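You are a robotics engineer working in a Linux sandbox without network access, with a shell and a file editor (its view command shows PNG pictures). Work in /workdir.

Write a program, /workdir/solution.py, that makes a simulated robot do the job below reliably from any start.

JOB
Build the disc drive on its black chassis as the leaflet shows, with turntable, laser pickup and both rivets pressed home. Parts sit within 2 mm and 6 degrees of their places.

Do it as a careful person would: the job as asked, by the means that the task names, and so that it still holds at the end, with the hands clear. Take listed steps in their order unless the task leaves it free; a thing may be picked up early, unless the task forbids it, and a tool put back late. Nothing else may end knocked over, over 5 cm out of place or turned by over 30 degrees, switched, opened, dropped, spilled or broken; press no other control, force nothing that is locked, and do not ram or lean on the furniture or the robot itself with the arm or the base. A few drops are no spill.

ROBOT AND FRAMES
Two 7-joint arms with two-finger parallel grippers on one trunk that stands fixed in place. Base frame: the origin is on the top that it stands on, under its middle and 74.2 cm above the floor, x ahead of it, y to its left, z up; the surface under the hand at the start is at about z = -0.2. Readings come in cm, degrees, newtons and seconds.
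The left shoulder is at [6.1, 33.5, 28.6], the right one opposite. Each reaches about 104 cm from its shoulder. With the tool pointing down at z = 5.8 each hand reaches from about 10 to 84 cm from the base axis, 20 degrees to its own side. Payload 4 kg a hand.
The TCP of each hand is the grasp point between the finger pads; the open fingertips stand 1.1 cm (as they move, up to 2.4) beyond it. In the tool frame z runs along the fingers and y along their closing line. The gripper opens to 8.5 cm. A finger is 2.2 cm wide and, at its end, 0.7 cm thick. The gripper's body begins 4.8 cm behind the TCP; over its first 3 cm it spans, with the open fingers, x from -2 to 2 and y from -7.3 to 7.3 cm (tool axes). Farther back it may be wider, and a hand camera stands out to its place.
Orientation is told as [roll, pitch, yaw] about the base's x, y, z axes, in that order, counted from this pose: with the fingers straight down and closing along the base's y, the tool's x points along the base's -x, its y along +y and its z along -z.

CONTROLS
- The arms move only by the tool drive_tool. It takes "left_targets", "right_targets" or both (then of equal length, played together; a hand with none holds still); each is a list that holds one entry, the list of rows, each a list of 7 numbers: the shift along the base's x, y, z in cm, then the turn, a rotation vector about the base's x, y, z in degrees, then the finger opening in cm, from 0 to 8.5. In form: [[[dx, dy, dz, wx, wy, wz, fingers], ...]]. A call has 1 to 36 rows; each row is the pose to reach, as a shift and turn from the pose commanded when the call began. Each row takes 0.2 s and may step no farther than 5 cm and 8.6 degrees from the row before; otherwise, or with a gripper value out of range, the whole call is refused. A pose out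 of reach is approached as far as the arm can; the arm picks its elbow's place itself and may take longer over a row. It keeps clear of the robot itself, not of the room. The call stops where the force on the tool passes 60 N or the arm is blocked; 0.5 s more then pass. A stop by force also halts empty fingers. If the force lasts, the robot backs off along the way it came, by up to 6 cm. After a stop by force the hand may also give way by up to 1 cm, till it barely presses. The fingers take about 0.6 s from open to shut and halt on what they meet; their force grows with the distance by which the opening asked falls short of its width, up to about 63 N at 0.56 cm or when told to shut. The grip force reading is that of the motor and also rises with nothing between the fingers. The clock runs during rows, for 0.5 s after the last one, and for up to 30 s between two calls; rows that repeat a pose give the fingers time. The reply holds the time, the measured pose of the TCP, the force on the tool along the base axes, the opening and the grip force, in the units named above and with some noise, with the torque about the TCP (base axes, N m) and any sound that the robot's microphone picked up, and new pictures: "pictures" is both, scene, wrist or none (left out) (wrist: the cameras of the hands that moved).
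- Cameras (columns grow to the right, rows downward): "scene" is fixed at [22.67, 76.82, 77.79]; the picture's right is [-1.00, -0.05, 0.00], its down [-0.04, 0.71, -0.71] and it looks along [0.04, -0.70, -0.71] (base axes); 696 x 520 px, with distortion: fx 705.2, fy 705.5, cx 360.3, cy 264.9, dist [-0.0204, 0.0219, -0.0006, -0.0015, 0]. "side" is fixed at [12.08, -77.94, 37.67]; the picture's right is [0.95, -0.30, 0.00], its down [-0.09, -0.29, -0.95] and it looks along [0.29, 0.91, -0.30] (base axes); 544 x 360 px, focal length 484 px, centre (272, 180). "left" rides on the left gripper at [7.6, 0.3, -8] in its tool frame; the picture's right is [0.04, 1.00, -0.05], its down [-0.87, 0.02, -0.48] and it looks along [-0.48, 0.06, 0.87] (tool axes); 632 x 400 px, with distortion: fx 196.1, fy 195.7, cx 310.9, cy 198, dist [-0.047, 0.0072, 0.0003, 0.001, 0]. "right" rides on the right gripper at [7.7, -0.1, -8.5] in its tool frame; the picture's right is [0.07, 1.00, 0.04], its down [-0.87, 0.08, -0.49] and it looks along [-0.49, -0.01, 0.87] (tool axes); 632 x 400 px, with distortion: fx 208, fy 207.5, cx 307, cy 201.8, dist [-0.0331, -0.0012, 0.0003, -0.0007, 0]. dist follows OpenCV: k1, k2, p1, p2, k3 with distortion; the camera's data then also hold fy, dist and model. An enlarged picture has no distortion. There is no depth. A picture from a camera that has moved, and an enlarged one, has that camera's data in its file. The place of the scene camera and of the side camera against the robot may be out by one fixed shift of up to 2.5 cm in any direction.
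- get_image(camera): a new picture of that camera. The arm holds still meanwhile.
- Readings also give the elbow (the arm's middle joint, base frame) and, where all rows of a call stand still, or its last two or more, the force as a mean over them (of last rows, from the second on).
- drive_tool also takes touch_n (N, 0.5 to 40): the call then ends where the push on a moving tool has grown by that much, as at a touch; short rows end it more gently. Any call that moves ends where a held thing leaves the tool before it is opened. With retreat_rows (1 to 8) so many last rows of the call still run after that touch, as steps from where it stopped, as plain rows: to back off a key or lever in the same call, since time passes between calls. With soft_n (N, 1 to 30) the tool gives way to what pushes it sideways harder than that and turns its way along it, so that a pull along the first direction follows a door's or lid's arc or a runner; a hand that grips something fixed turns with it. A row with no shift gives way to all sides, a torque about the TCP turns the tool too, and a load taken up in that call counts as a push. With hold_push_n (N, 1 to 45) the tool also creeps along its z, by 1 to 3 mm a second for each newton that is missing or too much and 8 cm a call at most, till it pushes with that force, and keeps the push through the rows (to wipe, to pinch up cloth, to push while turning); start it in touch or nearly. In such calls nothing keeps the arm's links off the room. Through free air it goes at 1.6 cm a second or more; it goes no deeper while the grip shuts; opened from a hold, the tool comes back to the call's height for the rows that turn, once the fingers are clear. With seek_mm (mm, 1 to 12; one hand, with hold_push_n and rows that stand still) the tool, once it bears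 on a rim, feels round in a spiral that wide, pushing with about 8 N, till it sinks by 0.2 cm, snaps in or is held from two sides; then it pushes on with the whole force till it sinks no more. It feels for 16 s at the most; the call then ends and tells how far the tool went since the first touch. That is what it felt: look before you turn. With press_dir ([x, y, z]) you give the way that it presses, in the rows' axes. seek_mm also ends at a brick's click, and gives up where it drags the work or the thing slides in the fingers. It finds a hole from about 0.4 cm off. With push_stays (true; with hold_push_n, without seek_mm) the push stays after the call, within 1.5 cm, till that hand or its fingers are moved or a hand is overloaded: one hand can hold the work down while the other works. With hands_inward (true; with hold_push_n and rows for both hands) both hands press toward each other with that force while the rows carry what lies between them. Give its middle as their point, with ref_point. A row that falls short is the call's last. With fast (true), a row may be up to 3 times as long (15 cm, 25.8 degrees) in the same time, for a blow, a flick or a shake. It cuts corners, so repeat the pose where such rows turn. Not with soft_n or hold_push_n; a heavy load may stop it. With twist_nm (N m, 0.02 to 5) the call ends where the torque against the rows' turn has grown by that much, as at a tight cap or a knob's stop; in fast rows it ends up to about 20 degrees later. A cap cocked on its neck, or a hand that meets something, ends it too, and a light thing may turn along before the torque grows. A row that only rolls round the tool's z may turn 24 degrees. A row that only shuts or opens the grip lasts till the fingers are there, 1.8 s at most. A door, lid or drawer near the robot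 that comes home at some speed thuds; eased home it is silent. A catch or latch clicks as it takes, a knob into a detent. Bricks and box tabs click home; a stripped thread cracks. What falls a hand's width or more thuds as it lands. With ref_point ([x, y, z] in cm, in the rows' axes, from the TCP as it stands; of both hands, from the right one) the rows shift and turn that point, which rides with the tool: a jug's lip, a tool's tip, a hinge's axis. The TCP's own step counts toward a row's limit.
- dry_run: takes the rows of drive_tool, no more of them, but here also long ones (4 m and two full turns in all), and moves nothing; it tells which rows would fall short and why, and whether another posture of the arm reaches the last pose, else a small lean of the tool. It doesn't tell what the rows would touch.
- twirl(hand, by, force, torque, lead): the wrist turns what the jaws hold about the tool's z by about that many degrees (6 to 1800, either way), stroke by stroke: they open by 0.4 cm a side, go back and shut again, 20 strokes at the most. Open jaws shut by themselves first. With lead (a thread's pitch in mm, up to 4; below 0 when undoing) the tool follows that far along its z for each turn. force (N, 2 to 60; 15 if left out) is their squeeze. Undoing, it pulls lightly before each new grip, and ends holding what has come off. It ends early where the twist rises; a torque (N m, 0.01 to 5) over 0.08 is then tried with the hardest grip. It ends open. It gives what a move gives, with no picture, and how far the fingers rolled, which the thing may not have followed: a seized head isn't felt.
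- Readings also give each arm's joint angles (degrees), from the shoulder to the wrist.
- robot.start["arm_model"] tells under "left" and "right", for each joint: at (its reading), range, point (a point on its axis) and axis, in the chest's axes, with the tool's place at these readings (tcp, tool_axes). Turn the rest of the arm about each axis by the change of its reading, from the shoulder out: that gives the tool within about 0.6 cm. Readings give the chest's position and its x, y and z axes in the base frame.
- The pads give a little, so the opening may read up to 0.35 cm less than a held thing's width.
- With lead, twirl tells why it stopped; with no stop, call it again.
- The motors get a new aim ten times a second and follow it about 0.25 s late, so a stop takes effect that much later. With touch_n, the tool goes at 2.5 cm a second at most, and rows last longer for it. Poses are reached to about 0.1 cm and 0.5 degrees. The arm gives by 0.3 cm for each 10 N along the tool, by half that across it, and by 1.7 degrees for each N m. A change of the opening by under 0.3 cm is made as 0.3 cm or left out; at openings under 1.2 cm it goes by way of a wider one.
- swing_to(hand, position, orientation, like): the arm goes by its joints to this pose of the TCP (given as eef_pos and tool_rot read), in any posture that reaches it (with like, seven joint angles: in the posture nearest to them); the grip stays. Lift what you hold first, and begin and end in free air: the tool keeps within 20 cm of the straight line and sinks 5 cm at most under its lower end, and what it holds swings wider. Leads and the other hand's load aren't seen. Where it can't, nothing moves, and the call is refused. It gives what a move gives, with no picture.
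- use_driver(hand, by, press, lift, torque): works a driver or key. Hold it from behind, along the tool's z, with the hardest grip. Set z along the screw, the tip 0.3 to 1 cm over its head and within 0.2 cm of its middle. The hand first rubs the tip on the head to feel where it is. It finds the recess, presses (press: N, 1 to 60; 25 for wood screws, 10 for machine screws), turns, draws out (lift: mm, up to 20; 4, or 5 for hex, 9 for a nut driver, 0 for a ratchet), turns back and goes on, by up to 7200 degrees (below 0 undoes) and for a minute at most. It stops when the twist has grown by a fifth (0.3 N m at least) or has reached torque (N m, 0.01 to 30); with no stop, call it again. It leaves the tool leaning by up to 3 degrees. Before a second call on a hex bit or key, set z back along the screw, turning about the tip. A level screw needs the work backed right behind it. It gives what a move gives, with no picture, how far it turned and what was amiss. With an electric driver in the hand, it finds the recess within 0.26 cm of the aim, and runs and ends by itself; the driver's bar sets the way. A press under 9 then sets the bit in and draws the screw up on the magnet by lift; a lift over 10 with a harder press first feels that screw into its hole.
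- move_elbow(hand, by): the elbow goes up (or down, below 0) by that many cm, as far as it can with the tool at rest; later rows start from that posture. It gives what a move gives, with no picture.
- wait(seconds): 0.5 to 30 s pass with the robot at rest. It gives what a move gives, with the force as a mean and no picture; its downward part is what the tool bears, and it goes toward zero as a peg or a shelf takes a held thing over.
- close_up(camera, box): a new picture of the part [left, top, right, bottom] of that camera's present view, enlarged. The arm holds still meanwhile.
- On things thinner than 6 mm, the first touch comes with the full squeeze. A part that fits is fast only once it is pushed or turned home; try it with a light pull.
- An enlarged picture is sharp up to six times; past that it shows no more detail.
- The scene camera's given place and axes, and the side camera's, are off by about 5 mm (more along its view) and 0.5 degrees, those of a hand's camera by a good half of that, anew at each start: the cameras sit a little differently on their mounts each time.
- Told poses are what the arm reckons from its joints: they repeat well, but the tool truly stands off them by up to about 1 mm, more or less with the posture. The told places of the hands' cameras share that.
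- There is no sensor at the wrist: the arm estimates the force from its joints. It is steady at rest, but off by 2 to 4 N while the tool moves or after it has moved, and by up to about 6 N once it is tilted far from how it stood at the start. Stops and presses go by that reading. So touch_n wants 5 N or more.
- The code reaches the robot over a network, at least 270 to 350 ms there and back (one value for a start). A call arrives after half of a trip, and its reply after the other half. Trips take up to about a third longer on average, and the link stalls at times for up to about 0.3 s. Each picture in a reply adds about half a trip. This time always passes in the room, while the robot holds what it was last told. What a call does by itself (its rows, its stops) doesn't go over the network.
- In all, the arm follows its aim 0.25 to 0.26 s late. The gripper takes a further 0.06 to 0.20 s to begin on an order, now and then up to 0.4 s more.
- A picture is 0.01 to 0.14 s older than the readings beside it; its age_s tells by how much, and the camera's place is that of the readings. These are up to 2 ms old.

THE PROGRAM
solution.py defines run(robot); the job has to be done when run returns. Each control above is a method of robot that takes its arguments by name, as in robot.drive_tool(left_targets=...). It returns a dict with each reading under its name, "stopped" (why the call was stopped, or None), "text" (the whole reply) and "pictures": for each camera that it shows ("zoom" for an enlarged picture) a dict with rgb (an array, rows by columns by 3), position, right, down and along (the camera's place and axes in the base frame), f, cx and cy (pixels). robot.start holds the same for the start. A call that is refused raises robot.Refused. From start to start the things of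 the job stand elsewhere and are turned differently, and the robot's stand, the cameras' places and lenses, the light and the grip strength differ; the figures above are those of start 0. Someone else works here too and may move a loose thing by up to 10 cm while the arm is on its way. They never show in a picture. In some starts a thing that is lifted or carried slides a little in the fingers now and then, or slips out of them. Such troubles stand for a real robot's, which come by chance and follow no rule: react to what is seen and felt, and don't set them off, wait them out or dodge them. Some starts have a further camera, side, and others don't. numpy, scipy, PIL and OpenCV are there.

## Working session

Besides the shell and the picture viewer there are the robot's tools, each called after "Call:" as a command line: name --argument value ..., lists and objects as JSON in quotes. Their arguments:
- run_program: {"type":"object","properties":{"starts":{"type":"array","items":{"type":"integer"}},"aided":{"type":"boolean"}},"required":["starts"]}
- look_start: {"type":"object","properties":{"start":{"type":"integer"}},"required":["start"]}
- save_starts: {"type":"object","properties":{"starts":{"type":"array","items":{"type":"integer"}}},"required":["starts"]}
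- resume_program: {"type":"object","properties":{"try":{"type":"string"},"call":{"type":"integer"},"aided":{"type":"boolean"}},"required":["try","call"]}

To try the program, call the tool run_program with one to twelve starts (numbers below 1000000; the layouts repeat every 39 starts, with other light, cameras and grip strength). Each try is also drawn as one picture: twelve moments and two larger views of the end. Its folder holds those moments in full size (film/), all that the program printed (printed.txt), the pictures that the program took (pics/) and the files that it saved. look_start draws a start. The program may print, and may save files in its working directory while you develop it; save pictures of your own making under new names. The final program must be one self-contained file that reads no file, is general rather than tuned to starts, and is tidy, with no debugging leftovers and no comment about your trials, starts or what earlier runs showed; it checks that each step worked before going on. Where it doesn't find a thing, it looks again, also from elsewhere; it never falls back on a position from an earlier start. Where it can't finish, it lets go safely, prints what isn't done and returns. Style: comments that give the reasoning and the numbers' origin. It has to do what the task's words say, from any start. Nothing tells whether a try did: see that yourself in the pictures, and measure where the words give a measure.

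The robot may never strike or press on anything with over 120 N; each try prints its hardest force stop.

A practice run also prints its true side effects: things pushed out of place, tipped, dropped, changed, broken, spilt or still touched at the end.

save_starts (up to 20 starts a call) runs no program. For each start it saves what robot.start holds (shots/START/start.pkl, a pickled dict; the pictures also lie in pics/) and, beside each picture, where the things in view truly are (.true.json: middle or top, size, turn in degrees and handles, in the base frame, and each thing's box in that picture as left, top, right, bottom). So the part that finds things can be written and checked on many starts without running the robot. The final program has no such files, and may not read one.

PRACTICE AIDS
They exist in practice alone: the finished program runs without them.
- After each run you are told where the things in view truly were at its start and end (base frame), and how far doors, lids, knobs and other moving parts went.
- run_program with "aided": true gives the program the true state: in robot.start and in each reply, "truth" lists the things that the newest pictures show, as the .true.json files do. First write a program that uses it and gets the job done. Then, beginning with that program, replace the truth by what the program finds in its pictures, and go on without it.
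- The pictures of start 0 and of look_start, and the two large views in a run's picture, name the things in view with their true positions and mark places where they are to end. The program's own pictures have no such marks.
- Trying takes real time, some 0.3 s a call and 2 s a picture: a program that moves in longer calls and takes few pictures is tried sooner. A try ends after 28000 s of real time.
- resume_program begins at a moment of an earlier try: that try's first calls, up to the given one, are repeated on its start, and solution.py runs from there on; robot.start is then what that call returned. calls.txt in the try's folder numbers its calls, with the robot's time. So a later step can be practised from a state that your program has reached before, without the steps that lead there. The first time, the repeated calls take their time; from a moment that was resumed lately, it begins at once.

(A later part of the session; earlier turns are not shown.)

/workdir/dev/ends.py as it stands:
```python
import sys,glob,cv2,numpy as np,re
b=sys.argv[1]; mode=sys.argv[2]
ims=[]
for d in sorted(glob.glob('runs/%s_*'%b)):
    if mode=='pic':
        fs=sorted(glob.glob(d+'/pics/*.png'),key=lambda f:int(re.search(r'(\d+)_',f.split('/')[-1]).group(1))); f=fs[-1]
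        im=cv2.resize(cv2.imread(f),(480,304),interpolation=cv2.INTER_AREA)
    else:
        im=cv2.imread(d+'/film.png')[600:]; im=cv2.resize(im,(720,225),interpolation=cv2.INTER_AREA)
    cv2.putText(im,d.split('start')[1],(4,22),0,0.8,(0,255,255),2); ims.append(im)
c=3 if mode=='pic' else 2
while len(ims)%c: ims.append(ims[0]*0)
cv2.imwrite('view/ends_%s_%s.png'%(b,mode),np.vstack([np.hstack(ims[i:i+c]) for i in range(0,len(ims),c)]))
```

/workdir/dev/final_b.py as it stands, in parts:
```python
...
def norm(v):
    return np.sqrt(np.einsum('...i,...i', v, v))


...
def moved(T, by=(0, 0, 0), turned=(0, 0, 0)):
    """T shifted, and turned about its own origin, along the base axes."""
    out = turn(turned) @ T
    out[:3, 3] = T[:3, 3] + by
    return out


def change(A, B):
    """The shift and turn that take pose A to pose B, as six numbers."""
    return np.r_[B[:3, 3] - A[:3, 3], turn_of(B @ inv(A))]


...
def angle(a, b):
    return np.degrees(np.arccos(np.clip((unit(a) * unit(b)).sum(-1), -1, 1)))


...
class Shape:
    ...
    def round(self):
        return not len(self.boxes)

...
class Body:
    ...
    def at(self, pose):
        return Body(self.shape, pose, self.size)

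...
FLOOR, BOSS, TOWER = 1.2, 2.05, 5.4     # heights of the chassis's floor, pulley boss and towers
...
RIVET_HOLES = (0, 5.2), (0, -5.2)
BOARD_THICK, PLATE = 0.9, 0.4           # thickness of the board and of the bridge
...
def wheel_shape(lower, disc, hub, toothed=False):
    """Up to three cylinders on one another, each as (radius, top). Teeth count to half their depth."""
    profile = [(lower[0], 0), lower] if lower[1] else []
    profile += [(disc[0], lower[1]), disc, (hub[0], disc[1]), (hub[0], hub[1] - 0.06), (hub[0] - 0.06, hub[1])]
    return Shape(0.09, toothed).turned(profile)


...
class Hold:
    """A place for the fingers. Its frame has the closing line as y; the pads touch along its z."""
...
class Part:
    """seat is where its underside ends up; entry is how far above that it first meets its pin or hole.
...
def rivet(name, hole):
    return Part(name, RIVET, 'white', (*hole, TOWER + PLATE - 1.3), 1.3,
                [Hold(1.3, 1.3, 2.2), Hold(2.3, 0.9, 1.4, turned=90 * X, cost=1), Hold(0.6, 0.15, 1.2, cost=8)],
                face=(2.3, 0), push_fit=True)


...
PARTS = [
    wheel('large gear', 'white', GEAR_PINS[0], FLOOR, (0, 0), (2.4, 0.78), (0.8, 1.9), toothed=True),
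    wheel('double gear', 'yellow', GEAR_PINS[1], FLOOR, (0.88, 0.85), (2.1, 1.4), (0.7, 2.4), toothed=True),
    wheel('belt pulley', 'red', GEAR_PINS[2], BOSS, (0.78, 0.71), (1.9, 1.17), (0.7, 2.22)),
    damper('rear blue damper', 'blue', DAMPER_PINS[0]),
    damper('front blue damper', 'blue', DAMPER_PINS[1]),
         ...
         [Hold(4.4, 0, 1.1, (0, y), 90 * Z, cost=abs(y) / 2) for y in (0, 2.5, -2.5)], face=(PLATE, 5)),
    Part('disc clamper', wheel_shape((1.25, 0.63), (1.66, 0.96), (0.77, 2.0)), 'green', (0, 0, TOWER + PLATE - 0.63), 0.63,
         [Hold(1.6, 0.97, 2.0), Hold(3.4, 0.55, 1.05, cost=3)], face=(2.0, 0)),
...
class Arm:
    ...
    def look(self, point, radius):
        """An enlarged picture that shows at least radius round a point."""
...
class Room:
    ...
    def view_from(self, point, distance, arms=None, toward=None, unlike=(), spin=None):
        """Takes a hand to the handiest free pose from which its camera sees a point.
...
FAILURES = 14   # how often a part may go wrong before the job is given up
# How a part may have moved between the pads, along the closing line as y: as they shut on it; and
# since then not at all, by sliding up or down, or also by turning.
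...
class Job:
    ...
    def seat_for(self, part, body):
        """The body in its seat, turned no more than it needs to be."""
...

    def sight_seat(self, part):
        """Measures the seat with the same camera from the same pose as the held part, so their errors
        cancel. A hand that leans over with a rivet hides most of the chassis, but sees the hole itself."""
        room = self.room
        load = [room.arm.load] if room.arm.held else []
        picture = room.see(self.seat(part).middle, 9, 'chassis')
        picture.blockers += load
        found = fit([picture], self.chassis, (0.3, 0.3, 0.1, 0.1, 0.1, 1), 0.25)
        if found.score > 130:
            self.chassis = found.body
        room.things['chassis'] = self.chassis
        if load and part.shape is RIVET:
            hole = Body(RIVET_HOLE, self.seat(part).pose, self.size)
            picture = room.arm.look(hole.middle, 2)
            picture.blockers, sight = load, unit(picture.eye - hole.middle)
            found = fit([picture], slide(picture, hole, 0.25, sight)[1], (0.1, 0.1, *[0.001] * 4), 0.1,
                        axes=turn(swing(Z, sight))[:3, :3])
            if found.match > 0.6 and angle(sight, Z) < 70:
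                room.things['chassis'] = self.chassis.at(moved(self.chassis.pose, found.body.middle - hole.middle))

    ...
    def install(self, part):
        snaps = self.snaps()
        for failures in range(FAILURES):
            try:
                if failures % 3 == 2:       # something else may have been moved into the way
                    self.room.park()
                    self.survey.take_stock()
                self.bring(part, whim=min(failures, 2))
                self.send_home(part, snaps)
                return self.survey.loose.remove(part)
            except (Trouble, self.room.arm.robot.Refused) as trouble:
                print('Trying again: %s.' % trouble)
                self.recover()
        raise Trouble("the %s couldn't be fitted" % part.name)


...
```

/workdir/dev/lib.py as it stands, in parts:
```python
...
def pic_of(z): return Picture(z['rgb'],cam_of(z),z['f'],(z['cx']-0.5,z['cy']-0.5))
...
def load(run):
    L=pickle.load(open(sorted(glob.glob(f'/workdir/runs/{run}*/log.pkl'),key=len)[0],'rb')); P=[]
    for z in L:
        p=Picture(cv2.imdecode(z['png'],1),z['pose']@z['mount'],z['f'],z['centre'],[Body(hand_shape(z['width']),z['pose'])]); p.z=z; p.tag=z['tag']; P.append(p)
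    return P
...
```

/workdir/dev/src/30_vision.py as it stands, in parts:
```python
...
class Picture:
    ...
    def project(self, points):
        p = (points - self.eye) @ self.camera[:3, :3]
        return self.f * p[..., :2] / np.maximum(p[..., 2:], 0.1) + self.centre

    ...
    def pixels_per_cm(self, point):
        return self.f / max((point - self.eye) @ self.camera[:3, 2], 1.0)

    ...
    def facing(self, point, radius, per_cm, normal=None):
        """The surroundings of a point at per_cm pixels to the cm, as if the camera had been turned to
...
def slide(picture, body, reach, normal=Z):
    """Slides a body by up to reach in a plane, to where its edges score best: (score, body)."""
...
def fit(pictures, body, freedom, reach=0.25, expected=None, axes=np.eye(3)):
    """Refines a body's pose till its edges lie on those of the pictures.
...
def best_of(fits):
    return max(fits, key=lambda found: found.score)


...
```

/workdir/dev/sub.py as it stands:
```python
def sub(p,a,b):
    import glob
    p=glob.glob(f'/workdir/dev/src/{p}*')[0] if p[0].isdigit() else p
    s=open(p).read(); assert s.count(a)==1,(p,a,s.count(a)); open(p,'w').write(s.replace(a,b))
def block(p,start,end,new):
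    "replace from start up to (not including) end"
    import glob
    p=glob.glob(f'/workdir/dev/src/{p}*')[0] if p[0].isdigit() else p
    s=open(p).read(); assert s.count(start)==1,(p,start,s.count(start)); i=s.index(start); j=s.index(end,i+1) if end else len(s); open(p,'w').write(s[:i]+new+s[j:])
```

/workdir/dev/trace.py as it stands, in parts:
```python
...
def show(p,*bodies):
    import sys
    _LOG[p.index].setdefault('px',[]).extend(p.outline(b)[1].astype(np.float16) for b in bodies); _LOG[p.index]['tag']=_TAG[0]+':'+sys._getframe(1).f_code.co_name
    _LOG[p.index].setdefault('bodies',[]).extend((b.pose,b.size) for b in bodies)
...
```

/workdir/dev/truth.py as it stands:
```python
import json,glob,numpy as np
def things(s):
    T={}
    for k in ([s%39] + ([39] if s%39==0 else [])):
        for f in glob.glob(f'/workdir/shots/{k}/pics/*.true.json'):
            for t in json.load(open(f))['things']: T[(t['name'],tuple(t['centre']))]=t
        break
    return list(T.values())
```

```bash
cd /workdir && python3 dev/ends.py 041 film; ls view | grep ends_041; cat dev/lib.py; cat dev/sub.py; cat dev/final.sh; cat dev/src/40*.py
```

```text
ends_041_film.png
# dev loader: everything from src + helpers
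import glob,pickle,sys,os,time,json
for _f in sorted(glob.glob('/workdir/dev/src/*.py')): exec(compile(open(_f).read(),_f,'exec'))
np.set_printoptions(precision=2,suppress=True,linewidth=170)
sys.path.insert(0,'/workdir/dev')
from truth import things
def cam_of(z):
    T=np.eye(4); U,_,V=np.linalg.svd(np.c_[z['right'],z['down'],z['along']]); T[:3,:3]=U@V; T[:3,3]=z['position']; return T
def pic_of(z): return Picture(z['rgb'],cam_of(z),z['f'],(z['cx']-0.5,z['cy']-0.5))
def draw(p,bodies,k=1,label='',crop=None):
    im=cv2.resize(np.ascontiguousarray(p.rgb[...,::-1]),None,fx=k,fy=k,interpolation=cv2.INTER_CUBIC); allp=[]
    for i,b in enumerate(bodies):
        px=p.outline(b)[1]; px=(px+.5)*k-.5; allp.append(px)
        for u in np.rint(px).astype(int): im[u[1],u[0]]=[(255,0,255),(0,0,255),(255,255,0),(0,255,255)][i%4]
    if crop is not None and len(allp) and len(allp[0]):
        a=np.concatenate(allp); lo=np.maximum(a.min(0)-crop,0).astype(int); hi=(a.max(0)+crop).astype(int); im=im[lo[1]:hi[1],lo[0]:hi[0]].copy()
    cv2.putText(im,label,(2,11),0,0.4,(255,0,255),1); return im
def sheet(ims,cols,name='/workdir/view/m.png'):
    h=max(i.shape[0] for i in ims); w=max(i.shape[1] for i in ims)
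    ims=[np.pad(i,((0,h-i.shape[0]),(0,w-i.shape[1]),(0,0))) for i in ims]
    while len(ims)%cols: ims.append(np.zeros_like(ims[0]))
    cv2.imwrite(name,np.vstack([np.hstack(ims[i:i+cols]) for i in range(0,len(ims),cols)]))
def tri(ps,us):
    A=np.zeros((3,3));b=np.zeros(3)
    for p,u in zip(ps,us):
        d=unit(p.rays(u)); M=np.eye(3)-np.outer(d,d); A+=M; b+=M@p.eye
    return np.linalg.solve(A,b)
if os.path.exists('/workdir/view/m.png'): os.remove('/workdir/view/m.png')
def load(run):
    L=pickle.load(open(sorted(glob.glob(f'/workdir/runs/{run}*/log.pkl'),key=len)[0],'rb')); P=[]
    for z in L:
        p=Picture(cv2.imdecode(z['png'],1),z['pose']@z['mount'],z['f'],z['centre'],[Body(hand_shape(z['width']),z['pose'])]); p.z=z; p.tag=z['tag']; P.append(p)
    return P
RUNS=sorted(os.path.basename(os.path.dirname(f)) for f in glob.glob('/workdir/runs/00[89]*/log.pkl'))
def start_of(run): return int(run.split('start')[1])
def true_chassis(s):
    t=[t for t in things(s) if t['name']=='drive chassis'][0]
    return Body(CHASSIS,shift([*t['centre'][:2],t['foot_top_z'][0]])@turn(t['yaw']*Z),t['size'][0]/22.4)
def calibrated(r):
    c=pickle.load(open('/workdir/dev/cal.pkl','rb'))[r]; P=load(r); ch=Body(CHASSIS,c['pose'],c['size'])
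    for p in P: p.camera=p.z['pose']@c[p.z['side']]
    W={}
    for p in P:
        if p.tag=='cal':
            u=p.project(ch.world([(x,y,1.1) for x in range(1,7) for y in range(-2,3)])).astype(int); c=np.median(p.rgb[u[:,1],u[:,0]],0); W.setdefault(p.z['side'],[]).append(c/c.mean())
    for p in P: w=np.mean(W[p.z['side']],0); p.rgb=np.clip(p.rgb*w.max()/w,0,255).astype(np.uint8)
    return P,ch
def sub(p,a,b):
    import glob
    p=glob.glob(f'/workdir/dev/src/{p}*')[0] if p[0].isdigit() else p
    s=open(p).read(); assert s.count(a)==1,(p,a,s.count(a)); open(p,'w').write(s.replace(a,b))
def block(p,start,end,new):
    "replace from start up to (not including) end"
    import glob
    p=glob.glob(f'/workdir/dev/src/{p}*')[0] if p[0].isdigit() else p
    s=open(p).read(); assert s.count(start)==1,(p,start,s.count(start)); i=s.index(start); j=s.index(end,i+1) if end else len(s); open(p,'w').write(s[:i]+new+s[j:])
#!/bin/sh
cd /workdir && cat dev/src/*.py | grep -v -E '^\s*\[?(dbg|show)\(' > solution.py && python3 -c "import ast;ast.parse(open('solution.py').read())" && grep -n "dbg\|show(" solution.py; wc solution.py; python3 -m pyflakes solution.py 2>&1 | head


# ------------------------------------------------------------------------------------------------
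# The hand and the arm
# ------------------------------------------------------------------------------------------------

DOWN = np.diag([-1.0, 1, -1, 1])                # the tool's axes at zero roll, pitch and yaw
UPPER_ARM, FOREARM, WRIST = 42.08, 31.44, 30.95  # between the joints of arm_model, and on to the TCP
PAD_WIDTH, PAD_THICK, WIDEST = 2.2, 0.72, 8.5
HIGH = 36.0     # a TCP height at which the fingers pass over the leaflet, the tallest thing about
SIGHT = unit(np.array([0, -0.27, 1]))           # where in a camera's view things are best looked at
# The pale sides of the shut pads, in the tool frame. They show how the camera really sits on the hand.
PLATES = Shape(0.06).box((1.09, 1.1), (0.09, 0.565), (-1.21, 2.22)).box((1.09, 1.1), (-0.565, -0.09), (-1.21, 2.22))


class Trouble(Exception):
    """A step didn't go as planned."""


def fingertip(opening):
    """How far the tips stand beyond the TCP: they swing on 5.7 cm links, from 2.4 shut to 1.1 open."""
    return 2.4 + 5.7 * (np.sqrt(1 - (opening / 11.4 - 0.103) ** 2) - 1)


def hand_shape(opening):
    """The hand as far as it blocks its own camera's view, drawn a little large."""
    shape, gap, tip = Shape(1), opening / 2, fingertip(opening)
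    for side in (-1, 1):
        for half, ys, zs in ((1.22, (-0.12, 0.7), (tip - 3.8, tip + 0.05)), (0.9, (0, 1.5), (tip - 4, tip - 0.7)),
                             (1.5, (0, 3.3), (-9, tip - 3.6)), (2.1, (-1.0, 1.5), (-8, tip - 3.75))):
            shape.box((-half, half), side * (gap + np.array(ys)), zs)
    return shape.box((-2, 2), (-4, 4), (-12, -4.8))


def hand_balls(opening, camera):
    """The hand and wrist as balls (x, y, z, radius) in the tool frame, for keeping clear of things."""
    gap, tip = opening / 2, fingertip(opening)
    knuckle = np.array([5.5, -6.35]) + opening / WIDEST * np.array([0.7, -2.35])
    r = PAD_THICK / 2
    finger = [(x, gap + r, tip - z, r) for x in (-0.74, -0.25, 0.25, 0.74) for z in (r, 0.9, 1.5, 2.3, 3.2)]
    finger += [(x, gap, tip, 0) for x in (-1.1, 1.1)]
    finger += [(x, gap + PAD_THICK, tip - z, 0) for x in (-1.1, 1.1) for z in (0, 0.4, 0.8, 1.3)]
    finger += [(x, gap + 0.92, tip - z, 0.55) for x in (-0.3, 0.3) for z in (1.4, 2.1, 2.9)]
    finger += [(x, gap + 0.75, tip - 4.45, 0.7) for x in (-1.35, -0.45, 0.45, 1.35)]
    finger += [(x, gap / 2 + 1.05, tip / 2 - 6.1, 1.0) for x in (-1.1, 1.1)]
    finger += [(x, gap + 2.55, tip - 5.1, 0.8) for x in (-0.7, 0.7)]
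    finger += [(0, gap + 1.6, tip - 4.2, 0.95), (0, *knuckle, 1.5),
               (0, *(knuckle + (gap + 2.55, tip - 5.1)) / 2, 1.5)]
    balls = [(x, side * y, z, r) for side in (-1, 1) for x, y, z, r in finger]
    balls += [(x, y, z, 3.4) for x in (-1.5, 1.5) for y in (-1.5, 1.5) for z in (-9.7, -12.5)]
    balls += [(0, 0, -7.5, 2.7), (0, 0, -15.5, 5), (0, 0, -19, 5.2), (0, 0, -24, 5.8), (0, 0, -30, 7)]
    balls += [(*apply(camera, (0, 0, -1.2)), 3.3), (5, 0, -12, 2.5), *[(5.3, y, -17, 3) for y in (-3, 0, 3)]]
    return np.array(balls)


def skin(body):
    """Some points of a body, as balls without a radius."""
    return np.pad(body.world(body.shape.points[::8]), ((0, 0), (0, 1)))


class Arm:
    def __init__(self, robot, side):
        self.robot, self.side = robot, side
        start = robot.start
        model = start['arm_model'][side]
        self.shoulder = np.add(start['chest position'], (*model['point'][0][:2], model['point'][1][2]))
        out = turn(np.sign(self.shoulder[1]) * 45 * Z)     # parked, it points away from the work
        self.park = shift(self.shoulder * (1, 1, 0)) @ out @ shift((46, 0, HIGH)) @ turn(180 * Z) @ DOWN
        self.roll_sense = np.sign(model['axis'][6][2])    # how the last joint's reading follows the yaw
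        self.snaps = 0              # how many push fits have been heard to go home
        self.note(start)
        self.command, self.readings = self.pose, 1
        self.opening = WIDEST       # as asked for; width is as measured
        self.held = None            # the body in the fingers, in the tool frame
        self.lens = start['pictures'].get(side) or robot.get_image(camera=side)['pictures'][side]
        self.told_mount = inv(self.pose) @ camera_pose(self.lens)
        self.mount = self.told_mount
        self.gains = np.ones(3)     # the camera's white balance
        self.doubt = 0              # grows if its told poses disagree, or it falls short of its goals

    def note(self, reply):
        self.reply = reply
        self.snaps += 'snap' in str(reply.get('heard'))
        self.pose = shift(reply[self.side + '_eef_pos'])
        self.pose[:3, :3] = Rotation.from_euler('xyz', reply[self.side + '_tool_rot'], degrees=True).as_matrix()
        self.pose = self.pose @ DOWN
        self.width = reply[self.side + '_width']
        self.grip = reply[self.side + '_gripper_force']
        self.force = np.array(reply[self.side + '_force'])
        self.joints = np.array(reply[self.side + '_joint angles'])
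        self.elbow = np.array(reply[self.side + '_elbow'])

    @property
    def holding(self):
        return self.grip > 0.8 and self.width > 0.3

    @property
    def load(self):
        """The held body in the base frame."""
        return self.held.at(self.pose @ self.held.pose)

    def near(self, pose, cm, degrees):
        miss = change(self.pose, pose)
        return norm(miss[:3]) < cm and norm(miss[3:]) < degrees

    # Reach

    def wrist(self, poses):
        return poses[..., :3, 3] - WRIST * poses[..., :3, 2]

    def high_elbow(self, poses):
        """Where the elbow is for these tool poses when it stands as high as it can."""
        out = self.wrist(poses) - self.shoulder
        far, along = norm(out)[..., None], unit(out)
        ahead = (UPPER_ARM ** 2 - FOREARM ** 2 + far ** 2) / (2 * far)
        rise = np.sqrt(np.maximum(UPPER_ARM ** 2 - ahead ** 2, 0))
        return self.shoulder + ahead * along + rise * unit(Z - along * along[..., 2:])

    def slack(self, poses):
        """By how many degrees the joints stay inside their ranges at these poses, with a high elbow.

        The wrist is also kept from lying straight or bending backward, and the upper arm from standing
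        upright: there the joints may flip over into a posture that has its stops in the way.
        """
        wrist, elbow, pointing = self.wrist(poses), self.high_elbow(poses), poses[..., :3, 2]
        out, forearm = wrist - self.shoulder, unit(wrist - elbow)
        bend = np.degrees(np.arccos(np.clip((norm(out) ** 2 - UPPER_ARM ** 2 - FOREARM ** 2)
                                            / (2 * UPPER_ARM * FOREARM), -1, 1)))
        hinge = np.cross(forearm, pointing)
        pitch = angle(forearm, pointing)
        return np.min([145 - bend, (bend - 8) / 3, 117 - pitch, pitch - 16,
                       (120 - angle(hinge, np.cross(Z, out))) / 2,
                       (168 - angle(hinge, -poses[..., :3, 1])) / 2,
                       86 - angle(elbow - self.shoulder, out * (1, 1, 0)),
                       norm(out[..., :2]) - 15], axis=0)

    def coordinates(self, poses):
        """Tool poses as distance and bearing from the shoulder, height, lean and yaw. The yaw counts on
        from the middle of the last joint's range. So an even change from one such set to another goes
        round the arm's base, and never through that joint's stop."""
        R, out = poses @ DOWN, poses[..., :2, 3] - self.shoulder[:2]
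        middle = heading(self.wrist(poses) - self.shoulder) + 180
        lean = swing(Z, R[..., :3, 2])
        yaw = np.degrees(np.arctan2(R[..., 1, 0] - R[..., 0, 1], R[..., 0, 0] + R[..., 1, 1]))
        return np.stack([norm(out), heading(out), R[..., 2, 3], lean[..., 0], lean[..., 1], middle + wrap(yaw - middle)], -1)

    def pose_at(self, c):
        position = self.shoulder * (1, 1, 0) + apply(turn(c[1] * Z), (c[0], 0, c[2]))
        return shift(position) @ turn((c[3], c[4], 0)) @ turn(c[5] * Z) @ DOWN

    def effort(self, goal, start=None):
        """Roughly the seconds that a move takes; a degree of bearing is about a cm."""
        d = self.coordinates(goal) - self.coordinates(self.pose if start is None else start)
        return norm(d[..., :3]) / 25 + (norm(d[..., 3:5]) + abs(d[..., 5])) / 60

    def steps(self, corners, cm, degrees):
        """Poses from one set of coordinates to the next, no farther apart than cm and degrees."""
        poses = []
        for a, b in zip(corners, corners[1:]):
            d = b - a
            length = norm(d[:3] * (1, np.radians(max(a[0], b[0])), 1))
            n = int(max(length / cm, (norm(d[3:5]) + abs(d[5])) / degrees)) + 1
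            poses += [self.pose_at(a + d * (i + 1) / n) for i in range(n)]
        return np.array(poses)

    # Controls

    def drive(self, poses, **options):
        """Runs through these poses; tells why it stopped early, if it did.

        Rows count from the commanded pose, which isn't told. Each move ends some 0.05 cm off it, so it is
        followed by a running mean of the readings, and taken from them afresh after a stop.
        """
        for first in range(0, len(poses), 36):
            batch = poses[first:first + 36]
            rows = [[*map(float, change(self.command, pose)), float(self.opening)] for pose in batch]
            self.note(self.robot.drive_tool(**{self.side + '_targets': [rows]}, **options))
            sound = not self.reply['stopped'] and self.near(batch[-1], 0.3, 1.5)
            self.readings = min(self.readings + 1, 5) if sound else 1
            self.command = moved(batch[-1], *np.split(change(batch[-1], self.pose) / self.readings, 2))
            if self.reply['stopped']:
                return self.reply['stopped']
        return None

    def straight(self, pose, cm=4.0, **options):
        d = change(self.command, pose)
        n = int(max(norm(d[:3]) / cm, norm(d[3:]) / 8)) + 1
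        return self.drive([moved(self.command, *np.split(d * (i + 1) / n, 2)) for i in range(n)], **options)

    def settle(self, pose, within):
        """Goes to a pose close by, and corrects till the readings show it no farther aside than this."""
        for _ in range(5):
            self.straight(pose, 0.6)
            if norm(change(self.pose, pose)[:2]) < within:
                break

    def fingers(self, opening):
        self.opening = float(np.clip(opening, 0, WIDEST))
        self.note(self.robot.drive_tool(**{self.side + '_targets': [[[0, 0, 0, 0, 0, 0, self.opening]]]}))

    def raise_elbow(self, allowed=1.3):
        """The elbow drifts sideways as the tool turns, while slack() counts on a high one."""
        sag = self.high_elbow(self.pose)[2] - self.elbow[2]
        if sag > allowed:
            self.note(self.robot.move_elbow(hand=self.side, by=float(sag + 1)))

    def reach_out(self, radius, spin=0):
        """Takes the hand up high, to this distance from the shoulder's upright axis."""
        out = unit((self.pose[:3, 3] - self.shoulder)[:2])
        goal = np.r_[self.shoulder[:2] + radius * out, HIGH]
        self.straight(moved(self.pose, goal - self.pose[:3, 3], spin * Z))

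    def unflip(self):
        """With its second joint below zero the shoulder is flipped, and soon meets a stop. It comes
        right if the elbow goes round by the side to behind the shoulder, and from there over the top."""
        for _ in range(3):
            if self.joints[1] > 0:
                break
            if self.high_elbow(self.pose)[2] - self.elbow[2] < 3:
                self.note(self.robot.move_elbow(hand=self.side, by=-4.0))
            self.reach_out(22)
            self.raise_elbow(0.2)
            self.reach_out(44)

    def limber_up(self):
        """Gets from the start posture, whose last joint is near a stop, to the kind that slack() counts on."""
        self.straight(moved(self.pose, (HIGH - self.pose[2, 3]) * Z))
        self.reach_out(44, -0.5 * self.joints[6] * self.roll_sense)
        self.unflip()
        self.raise_elbow()

    def look(self, point, radius):
        """An enlarged picture that shows at least radius round a point."""
        told = self.pose @ self.told_mount
        zoom = close_up(self.robot, self.side, self.lens, told, point, radius)
        self.pose = camera_pose(zoom) @ inv(self.told_mount)    # told to more digits than tool_rot
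        rgb = np.clip(zoom['rgb'] * self.gains, 0, 255).astype(np.uint8)
        k = min(1.0, FINE * apply(inv(told), point)[2] / zoom['f'])
        return Picture(cv2.resize(rgb, None, fx=k, fy=k, interpolation=cv2.INTER_AREA), self.pose @ self.mount, k * zoom['f'],
                       (k * zoom['cx'] - 0.5, k * zoom['cy'] - 0.5), [Body(hand_shape(self.width), self.pose)])


def camera_pose(data):
    u, _, v = np.linalg.svd(np.c_[data['right'], data['down'], data['along']])
    T = shift(data['position'])
    T[:3, :3] = u @ v
    return T


def close_up(robot, name, lens, camera, point, radius):
    """Asks a camera for the part of its view round a point, enlarged six times at most."""
    p = apply(inv(camera), point)
    size = np.array(lens['rgb'].shape[1::-1])
    if p[2] < 0.4 * norm(p):
        raise Trouble('the %s camera faces away from what it should see' % name)
    xy = p[:2] / p[2]
    k1, k2 = lens['dist'][:2] if 'dist' in lens else (0, 0)
    middle = lens['f'] * xy * (1 + k1 * (xy @ xy) + k2 * (xy @ xy) ** 2) + (lens['cx'], lens['cy'])
    half = size / 2 * np.clip(2 * radius * lens['f'] / p[2] * np.hypot(1, xy[1]) / size[1], 1 / 6, 1)
    middle = np.clip(middle, half, size - half)
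    box = [int(v) for v in np.rint(np.r_[middle - half, middle + half])]
    return robot.close_up(camera=name, box=box)['pictures']['zoom']
```

View /workdir/view/ends_041_film.png

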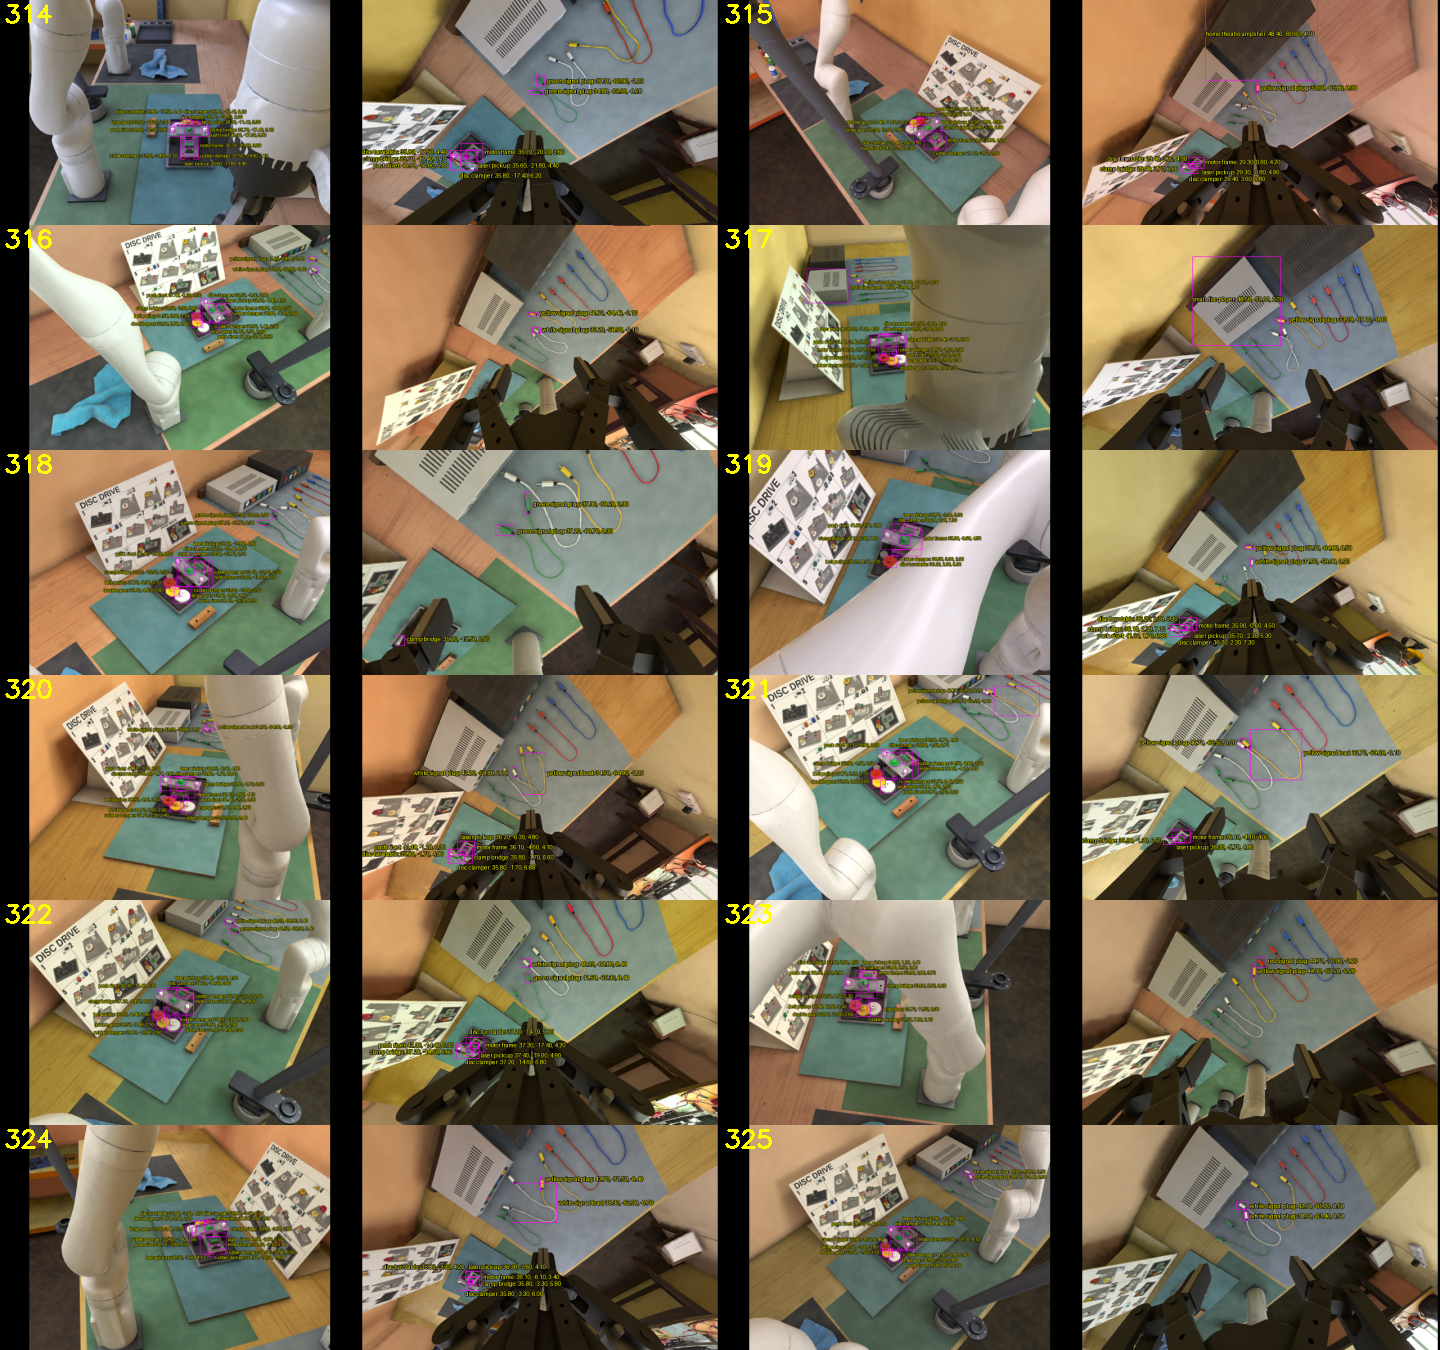

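```bash
cd /workdir && ls runs/041_start323 runs/041_start323/pics | tail -30; cat runs/041_start323/printed.txt; cat dev/rawpics.py; cat dev/src/10*.py | sed -n 100,181p
```

```text
955_zoom.json
955_zoom.png
956_zoom.json
956_zoom.png
959_zoom.json
959_zoom.png
962_zoom.json
962_zoom.png
963_zoom.json
963_zoom.png
964_zoom.json
964_zoom.png
968_zoom.json
968_zoom.png
971_zoom.json
971_zoom.png
980_zoom.json
980_zoom.png
982_zoom.json
982_zoom.png
988_zoom.json
988_zoom.png
991_zoom.json
991_zoom.png
997_zoom.json
997_zoom.png
998_zoom.json
998_zoom.png
999_zoom.json
999_zoom.png
Trying again: the front rivet doesn't go in.
Trying again: the front rivet doesn't go in.
Trying again: the front rivet doesn't go in.
Trying again: the front rivet doesn't go in.
Trying again: the front rivet doesn't go in.
Trying again: the front rivet doesn't go in.
Trying again: the front rivet doesn't go in.
Trying again: the front rivet doesn't go in.
Trying again: the front rivet doesn't go in.
Trying again: the front rivet doesn't go in.
Trying again: the front rivet doesn't go in.
Trying again: the front rivet doesn't go in.
Trying again: the front rivet doesn't go in.
Trying again: the front rivet doesn't go in.
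Stopped: the front rivet couldn't be fitted.
Not done: front rivet.
import sys,glob,cv2,numpy as np
d,cols,w,a,b=sys.argv[1],int(sys.argv[2]),int(sys.argv[3]),int(sys.argv[4]),int(sys.argv[5])
fs=sorted(glob.glob('runs/%s/pics/*.png'%d),key=lambda f:int(f.split('/')[-1].split('_')[0]))
ims=[]
for f in fs:
    n=int(f.split('/')[-1].split('_')[0])
    if a<=n<=b:
        im=cv2.resize(cv2.imread(f),(w,w*400//632),interpolation=cv2.INTER_AREA); cv2.putText(im,str(n),(4,22),0,0.7,(0,255,255),2); ims.append(im)
print(len(fs),len(ims))
while len(ims)%cols: ims.append(ims[0]*0)
cv2.imwrite('view/m.png',np.vstack([np.hstack(ims[i:i+cols]) for i in range(0,len(ims),cols)]))
        """The signed distance of points from the solid."""
        p, b, c = points.T.copy()[:, None], self.boxes.T[..., None], self.cones.T[..., None]
        best = np.full(len(points), np.inf)
        for out in (np.maximum(b[:3] - p, p - b[3:]),
                    np.array([np.hypot(*(p[:2] - c[:2])) - c[2:4].max(0), np.maximum(c[4] - p[2], p[2] - c[5])])):
            each = np.sqrt((np.maximum(out, 0) ** 2).sum(0)) + np.minimum(out.max(0), 0)
            best = np.minimum(best, each.min(0, initial=np.inf))
        return best

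    @property
    def round(self):
        return not len(self.boxes)

    def pieces(self):
        """The corners of each convex piece."""
        return ([np.array(list(itertools.product(*zip(box[:3], box[3:])))) for box in self.boxes]
                + [np.c_[(x, y) + np.r_[r0 * circle(32), r1 * circle(32)], np.repeat((z0, z1), 32)]
                   for x, y, r0, r1, z0, z1 in self.cones])

    def bounds(self):
        corners = np.concatenate(self.pieces)
        return corners.min(0), corners.max(0)

    def radius(self):
        return float(norm(self.points - np.mean(self.bounds, 0)).max() + self.spacing)


class Body:
    """A shape at a pose and a size."""

    def __init__(self, shape, pose, size=1.0):
        self.shape, self.pose, self.size = shape, pose, size

    def at(self, pose):
        return Body(self.shape, pose, self.size)

    def scaled(self, factor, eye):
        """A larger or smaller body that looks just the same from eye."""
        return Body(self.shape, moved(self.pose, (factor - 1) * (self.pose[:3, 3] - eye)), self.size * factor)

    def levelled(self):
        """The body turned about its middle till its axis points straight up or down."""
        upright = turn(swing(self.axis, np.copysign(1, self.axis[2]) * Z))
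        return self.at(shift(self.middle) @ upright @ shift(-self.middle) @ self.pose)

    def world(self, points):
        return apply(self.pose, np.asarray(points, float) * self.size)

    def local(self, points):
        return (points - self.pose[:3, 3]) @ self.pose[:3, :3] / self.size

    def middle(self):
        return self.world(np.mean(self.shape.bounds, 0))

    @property
    def radius(self):
        return self.size * self.shape.radius

    @property
    def axis(self):
        return self.pose[:3, 2]

    @property
    def lowest(self):
        return self.world(self.shape.points)[:, 2].min()

    def hides(self, points, eye, grow=-0.02):
        return self.shape.hides(self.local(points), self.local(eye), grow)

    def distance(self, points, far=np.inf):
        """Signed distances; points more than far outside the bounds get a quick lower limit."""
        p = self.local(points)
        low, high = self.shape.bounds
        out = functools.reduce(np.maximum, np.maximum(low - p, p - high).T) * self.size
        near = out < far
        if near.any():
            out[near] = self.shape.distance(p[near]) * self.size
        return out
```

```bash
cd /workdir && python3 - <<'EOF'
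exec(open('dev/sub.py').read())
sub('90','''    def sight_seat(self, part):
''','''    def find_assembly(self):
        """The chassis stands loose on the board, so a part that has caught in it may have dragged it along."""
        room, known = self.room, self.chassis
        room.view_from(known.middle, 30)
        picture = room.arm.look(known.middle, known.radius)
        view = picture.facing(known.middle, known.radius + 5, 9, Z)
        _, slid = max((slide(view, known.at(moved(known.pose, turned=yaw * Z)), 5) for yaw in range(-15, 16)),
                      key=lambda entry: entry[0])
        found = best_of(fit([picture], body, (0.3, 0.3, 0.1, 0.1, 0.1, 1)) for body in (known, slid))
        dbg('assembly', found.match, found.score, change(known.pose, found.body.pose))
        show(picture, found.body)
        if found.score > WELL_SEEN:
            room.things['chassis'] = self.chassis = found.body
            room.things.update({part: self.seat_for(part, body) for part, body in room.things.items()
                                if part in PARTS and part not in self.survey.loose})

    def sight_seat(self, part):
''')
sub('90',"        if found.score > 130:\n","        if found.score > WELL_SEEN:\n")
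sub('90',"# How a part may have moved between","WELL_SEEN = 130 # the score of a chassis of which enough shows to fix its pose\n# How a part may have moved between")
sub('90',"WELL_SEEN = 130 #","WELL_SEEN = 130     #")
sub('90','''                if failures % 3 == 2: ''','''                if failures:
                    self.find_assembly()
                if failures % 3 == 2: ''')
block('20',"    Part('disc clamper'","", '''    # The last step has these three side by side. The clamper only lies in its hole, so it waits till all pressing is done.
    rivet('rear rivet', RIVET_HOLES[0]),
    rivet('front rivet', RIVET_HOLES[1]),
    Part('disc clamper', wheel_shape((1.25, 0.63), (1.66, 0.96), (0.77, 2.0)), 'green', (0, 0, TOWER + PLATE - 0.63), 0.63,
         [Hold(1.6, 0.97, 2.0), Hold(3.4, 0.55, 1.05, cost=3)], face=(2.0, 0))]
''')
EOF
cat > /tmp/t.py <<'EOF'
exec(open('/workdir/dev/lib.py').read())
import PIL.Image
def raw(run,n):
    f=f'/workdir/runs/{run}/pics/{n:03d}_zoom'
    z=json.load(open(f+'.json')); z['rgb']=np.array(PIL.Image.open(f+'.png').convert('RGB')); return z
z=raw('041_start323',586); print({k:v for k,v in z.items() if k!='rgb'})
fs=sorted(int(os.path.basename(f).split('_')[0]) for f in glob.glob('/workdir/runs/041_start323/pics/*_zoom.json'))
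for n in fs:
    z=json.load(open(f'/workdir/runs/041_start323/pics/{n:03d}_zoom.json'))
    e=np.array(z['position']); m=np.array([34,6,3.5])
    z['rgb']=np.zeros((400,632,3),np.uint8); p=pic_of(z); u=p.project(m)
    if 22<norm(e-m)<48 and angle(e-m,Z)<30 and 150<u[0]<480 and 100<u[1]<300: print(n,norm(e-m).round(),p.pixels_per_cm(m).round(),end=' | ')
EOF
python3 /tmp/t.py; cat dev/src/80*.py
```

```text
{'position': [36.59, 24.19, 43.87], 'right': [0.8344, 0.551, -0.0117], 'down': [0.4911, -0.7337, 0.4695], 'along': [0.2502, -0.3976, -0.8828], 'f': 525.9, 'cx': 312.3, 'cy': 340.0, 'age_s': 0.141}
18 25.0 20.0 | 20 26.0 20.0 | 25 25.0 20.0 | 30 25.0 21.0 | 34 25.0 21.0 | 37 25.0 21.0 | 42 25.0 21.0 | 45 26.0 22.0 | 586 44.0 12.0 | 748 44.0 12.0 | 918 44.0 12.0 | 1100 44.0 12.0 | 

# ------------------------------------------------------------------------------------------------
# Choosing a grip. Costs are on one rough scale, on which leaning the tool by 30 degrees costs 1.
# ------------------------------------------------------------------------------------------------

# Where a part may be let go: its poses and their costs, how far above them it may be released, from
# what height it is lowered, and how far the tool, and its camera's line of sight, may lean for that.
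Goals = collections.namedtuple('Goals', 'poses costs lifts hover leans')
# Where the tool takes or leaves a part, and how far the fingers may open there.
Stance = collections.namedtuple('Stance', 'pose opening lift')
Plan = collections.namedtuple('Plan', 'cost arm width pick place')
FLATTEST = 81, 90   # at these leans of the tool and of the line of sight, wrist and camera come down to the top
LIFT = 2.5          # how far a part is raised before it is carried off


def alike(body):
    """The poses in which a body looks as it does; a round one by steps, from that with a level y axis."""
    shape, middle = body.shape, shift(body.size * np.mean(body.shape.bounds, 0))
    turns = [np.eye(4)] + [middle @ turn(180 * (Y if shape.round else Z)) @ inv(middle)] * shape.twofold
    if shape.round:
        turns = [turn((heading(body.pose[2, :2]) + spin) * Z) @ T for T in turns for spin in range(0, 360, 15)]
    return body.pose @ np.array(turns)


def seat_goals(part, seat):
    """A part that is half way onto its pin drops, or can be pressed, the rest of the way.

    Only a rivet, which can't be stood up first, is put in by a hand that leans far. Even then the camera
    has to be on the high side: a low one can't tell how far off the part is, nor how it tilts.
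    """
    poses, entry, glance = alike(seat), seat.size * part.entry, 46
    if part.shape is RIVET:     # it hovers high enough for its hole to show
        return Goals(poses, np.zeros(len(poses)), entry * 0.14 * np.arange(5), entry + 1.5, (FLATTEST[0], glance))
    return Goals(poses, np.zeros(len(poses)), entry * 0.14 * np.arange(4), entry + 1, (32, glance))


def awkwardness(room, body):
    """What it would cost the arms to come at a resting body, leaning by up to 25 degrees toward its top."""
    tool = shift(body.middle + 4 * Z) @ turn((heading(body.axis) + 180) * Z) @ DOWN
    tool = moved(tool, turned=swing(Z, Z + 0.47 * body.axis))[None]
    return sum(min(posture_costs(arm, tool)[0], 5) + 5 * (room.clearances(hand_balls(0, arm.mount), tool).min() < 0)
               for arm in room.arms)


def resting_tilts(shape):
    """The tilts at which a part may be set down, with their costs. It should come out nearer to upright.
    But a rivet can't stand on its point, and a damper falls on its side from a tilt of over 47."""
    if shape is RIVET:
        return {tilt: ((abs(tilt) - 90) / 20) ** 2 for tilt in (-120, -90, -60, 60, 90, 120)}
    if shape is DAMPER:
        return {tilt + end: (tilt / 16) ** 2 for tilt in (-30, 0, 30, 90) for end in (0, 180)}
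    return {tilt: (tilt / 16) ** 2 for tilt in range(-150, 181, 30)}


def resting_goals(room, part, body):
    """Open spots on either half of the board, for a part that can't go to its seat in one grip."""
    poses, costs = [], []
    axes = (Y,) if part.shape.round else (X, Y)
    for side in (-1, 1):
        grid = room.things['board'].world([(side * x, y, 0) for x in range(14, 25) for y in range(-11, 8)])
        space = room.space(grid, part)
        spot = grid[np.argmax(np.minimum(space, body.radius + 6) - 0.01 * norm(grid - grid.mean(0)))]
        if space.max() < body.radius + 0.5:
            continue
        for yaw, (tilt, cost), axis in itertools.product(range(0, 360, 30), resting_tilts(part.shape).items(), axes):
            lying = body.at(turn(yaw * Z) @ turn(tilt * axis))
            poses.append(moved(lying.pose, spot - (*lying.middle[:2], lying.lowest)))
            costs.append(cost + awkwardness(room, body.at(poses[-1])))
    return Goals(np.reshape(poses, (-1, 4, 4)), np.array(costs), (0, 0.3, 0.7), 1.7, FLATTEST)


def grips(hold, size, pitch):
    """Tool poses in a part's frame that take a hold, pitched about the closing line: (cost, pose).
    The less of the hold's length lies well on the pads, the more it costs."""
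    frame = moved(hold.frame, (size - 1) * hold.frame[:3, 3]) @ turn(pitch * Y) @ DOWN
    line = np.outer(np.linspace(-0.48, 0.48, 25) * size * hold.length, hold.frame[:3, 2] @ frame[:3, :3])
    found = []
    for aside, depth in itertools.product(np.linspace(-0.84, 0.84, 9), np.arange(0.1, 1.35, 0.1)):
        contact = size * hold.length * np.mean((abs(line[:, 0] + aside) < PAD_WIDTH / 2 - 0.08) & (line[:, 2] < depth - 0.12))
        if contact > 0.28:
            found.append((hold.cost + 2 / contact + abs(aside) + 0.1 / depth,
                          frame @ shift((-aside, 0, depth - fingertip(size * hold.width)))))
    return found


def posture_costs(arm, tools, leans=FLATTEST):
    """The cost of a leaning tool, of a camera that looks at the fingertips more flatly than the 37 degrees
    of an upright one, and of nearing a joint's stop; at each pose and on the way up from it."""
    lean = angle(tools[:, :3, 2], -Z)
    glance = angle(tools[:, :3, :3] @ (fingertip(0) * Z - arm.mount[:3, 3]), -Z)
    slack = np.minimum(arm.slack(tools), arm.slack(shift(6 * Z) @ tools))
    costs = (lean / 30) ** 2 + (np.maximum(glance - 37, 0) / 25) ** 2 + 0.2 * np.maximum(15 - slack, 0)
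    return np.where((lean < leans[0]) & (glance < leans[1]) & (slack > 2), costs, np.inf)


def stances(room, arm, part, width, tools, costs, lifts=(0,)):
    """Adds the cost of a tight spot to that of each tool pose, and gives each its Stance. To gain
    room the fingers may open less, or stay higher."""
    shut = hand_balls(width, arm.mount)

    def tightness(todo, spare, lift):
        balls = np.r_[hand_balls(width + spare, arm.mount), shut[shut[:, 2] > fingertip(width) - 0.5]]
        gaps = room.clearances(balls, shift(lift * Z) @ tools[todo], part, far=0.3).min(1)
        return np.where(gaps > 0.06, 60 * (0.3 - gaps) ** 2, np.inf)

    totals, chosen = np.full(len(tools), np.inf), {}
    free = np.flatnonzero(costs < np.inf)
    free = free[tightness(free, 0.5, max(lifts)) < np.inf]
    for extra, spare, lift in sorted((6 * lift + 3 * (1 - spare), spare, lift) for spare in (1, 0.5) for lift in lifts):
        todo = free[costs[free] + extra < np.minimum(totals[free], totals.min(initial=np.inf) + 1)]
        if len(todo):
            for i, total in zip(todo, costs[todo] + extra + tightness(todo, spare, lift)):
                if total < totals[i]:
                    totals[i], chosen[i] = total, Stance(tools[i], width + spare, lift)
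    return totals, chosen


def poised(tool):
    """The pose from which the fingers come down on a part: above it, and along the pads' faces."""
    closing = tool[:3, 1]
    return moved(tool, 2.2 * unit(Z - closing * closing[2]))


def reachable(room, part, tool, balls):
    """Whether the fingers have a clear way down to a pose, and haven't been stopped on one much like it."""
    way_down = np.linspace(poised(tool), tool, 12)
    return room.clearances(balls, way_down, part, far=0.3).min() > 0.04 and not any(
        norm(snag[:3, 3] - tool[:3, 3]) < 2 and (abs(np.diag(snag.T @ tool)[:3]) > np.cos(np.radians(14))).all()
        for snag in room.snags)


def plan_move(room, part, goals, whim=0.0):
    """The cheapest Plan to take a part from where it lies to one of the goals in one grip, or None.

    Grips are tried in the order of what they cost at least. whim shakes up that order after a failure.
    """
    body, choices, dice = room.things[part], [], np.random.default_rng()
    lying = alike(body)
    handicap = {arm: 1.5 * (arm is not room.arm) + 4 * arm.doubt + 3 * whim * dice.random() for arm in room.arms}
    # Few grips fit both between a lying rivet and the board and between its head and the bridge.
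    pitches = range(0, 181, 6) if part.shape is RIVET else range(0 if part.shape.round else -165, 181, 15)
    for hold, pitch in itertools.product(part.holds, pitches):
        family = grips(hold, body.size, pitch)
        for arm, flip in itertools.product(room.arms, (np.eye(4), turn(180 * Z)) if family else ()):
            picks, places = lying @ family[0][1] @ flip, goals.poses @ family[0][1] @ flip
            pairs = ((posture_costs(arm, picks) + 0.2 * arm.effort(picks) + whim * dice.random(len(picks)))[:, None]
                     + posture_costs(arm, places, goals.leans) + goals.costs + 0.4 * arm.effort(places, picks[:, None]) + handicap[arm])
            least = pairs.min(initial=np.inf)
            choices += [(least + cost, cost, pairs, arm, body.size * hold.width, grip @ flip) for cost, grip in family]
    best = Plan(np.inf, *[None] * 4)
    for least, cost, pairs, arm, width, grip in sorted(choices, key=lambda choice: choice[0]):
        if least >= best.cost - 0.7:
            break
        balls = hand_balls(width + 0.4, arm.mount)
        if (body.distance(apply(body.pose @ grip, balls[:, :3])) - balls[:, 3]).min() < 0.12:
            continue
        costs = np.where(pairs + cost < best.cost, pairs + cost, np.inf)
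        totals, picks = stances(room, arm, part, width, lying @ grip, costs.min(1))
        i = totals.argmin()
        if totals[i] >= best.cost or not reachable(room, part, picks[i].pose, hand_balls(picks[i].opening, arm.mount)):
            continue
        totals, places = stances(room, arm, part, width, goals.poses @ grip, costs[i] - costs[i].min() + totals[i], goals.lifts)
        j = totals.argmin()
        if totals[j] >= best.cost:
            continue
        # A way that is barred for one grip is barred for its whole family, which shares pairs.
        if room.route(arm, arm.command, poised(picks[i].pose), hand_balls(picks[i].opening, arm.mount)) is None:
            pairs[i] = np.inf
        elif room.route(arm, moved(picks[i].pose, LIFT * Z), moved(places[j].pose, goals.hover * Z),
                        np.r_[balls, skin(body.at(inv(grip)))], part) is None:
            pairs[i, j] = np.inf
        else:
            best = Plan(totals[j], arm, width, picks[i], places[j])
    return best if best.arm else None


def plan_nudge(room, part):
    """A level push that takes a hemmed-in part out into the open: (arm, opening, start, end), or None.
    The inside of one finger pushes; where there is room, the other keeps the part from rolling on."""
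    body, choices = room.things[part], []
    for way, stroke in itertools.product(np.pad(circle(24), ((0, 0), (0, 1))), (2, 4, 6, 9)):
        path = np.array([shift(far * way) for far in np.arange(0, stroke + 0.1, 0.5)])
        gaps = room.clearances(skin(body), shift(0.3 * Z) @ path, part).min(1)
        before, after = room.space(body.middle + np.outer((0, stroke), way), part) - body.radius
        if gaps.min() < min(gaps[0], 0) - 0.15 or after < min(before + 0.5, 2):
            continue
        extent = (body.world(body.shape.points) - body.middle) @ way
        openings = min(np.ptp(extent) + 0.7, WIDEST), WIDEST
        for arm, opening, aside, yaw in itertools.product(room.arms, openings, (0, -0.45, 0.45, -0.9, 0.9), (-90, 90)):
            place = np.r_[body.middle[:2], body.lowest + 0.3 + fingertip(opening)] + (extent.min() - 0.3 + opening / 2) * way
            tools = path @ shift(place) @ turn((heading(way) + yaw) * Z) @ DOWN @ shift(aside * X)
            cost = 0.2 * stroke - 2 * min(after, 3) + 2 * abs(aside) + 0.3 * opening + posture_costs(arm, tools[[0, -1]]).sum()
            choices.append((cost, arm, opening, tools))
    for cost, arm, opening, tools in sorted(choices, key=lambda choice: choice[0]):
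        balls = hand_balls(opening, arm.mount)
        if (cost < np.inf and room.clearances(balls, tools, part, far=0.3).min() > 0.08
                and reachable(room, part, tools[0], balls)
                and room.route(arm, arm.command, poised(tools[0]), balls) is not None):
            return arm, opening, tools[0], tools[-1]
    return None


def plan_release(room, part, width, goals):
    """The best Stance in which to leave the part that the hand at work holds, or None."""
    arm = room.arm
    tools = goals.poses @ inv(arm.held.pose)
    costs = posture_costs(arm, tools) + goals.costs + arm.effort(tools)
    totals, places = stances(room, arm, part, width, tools, costs, goals.lifts)
    return places[totals.argmin()] if places else None
```

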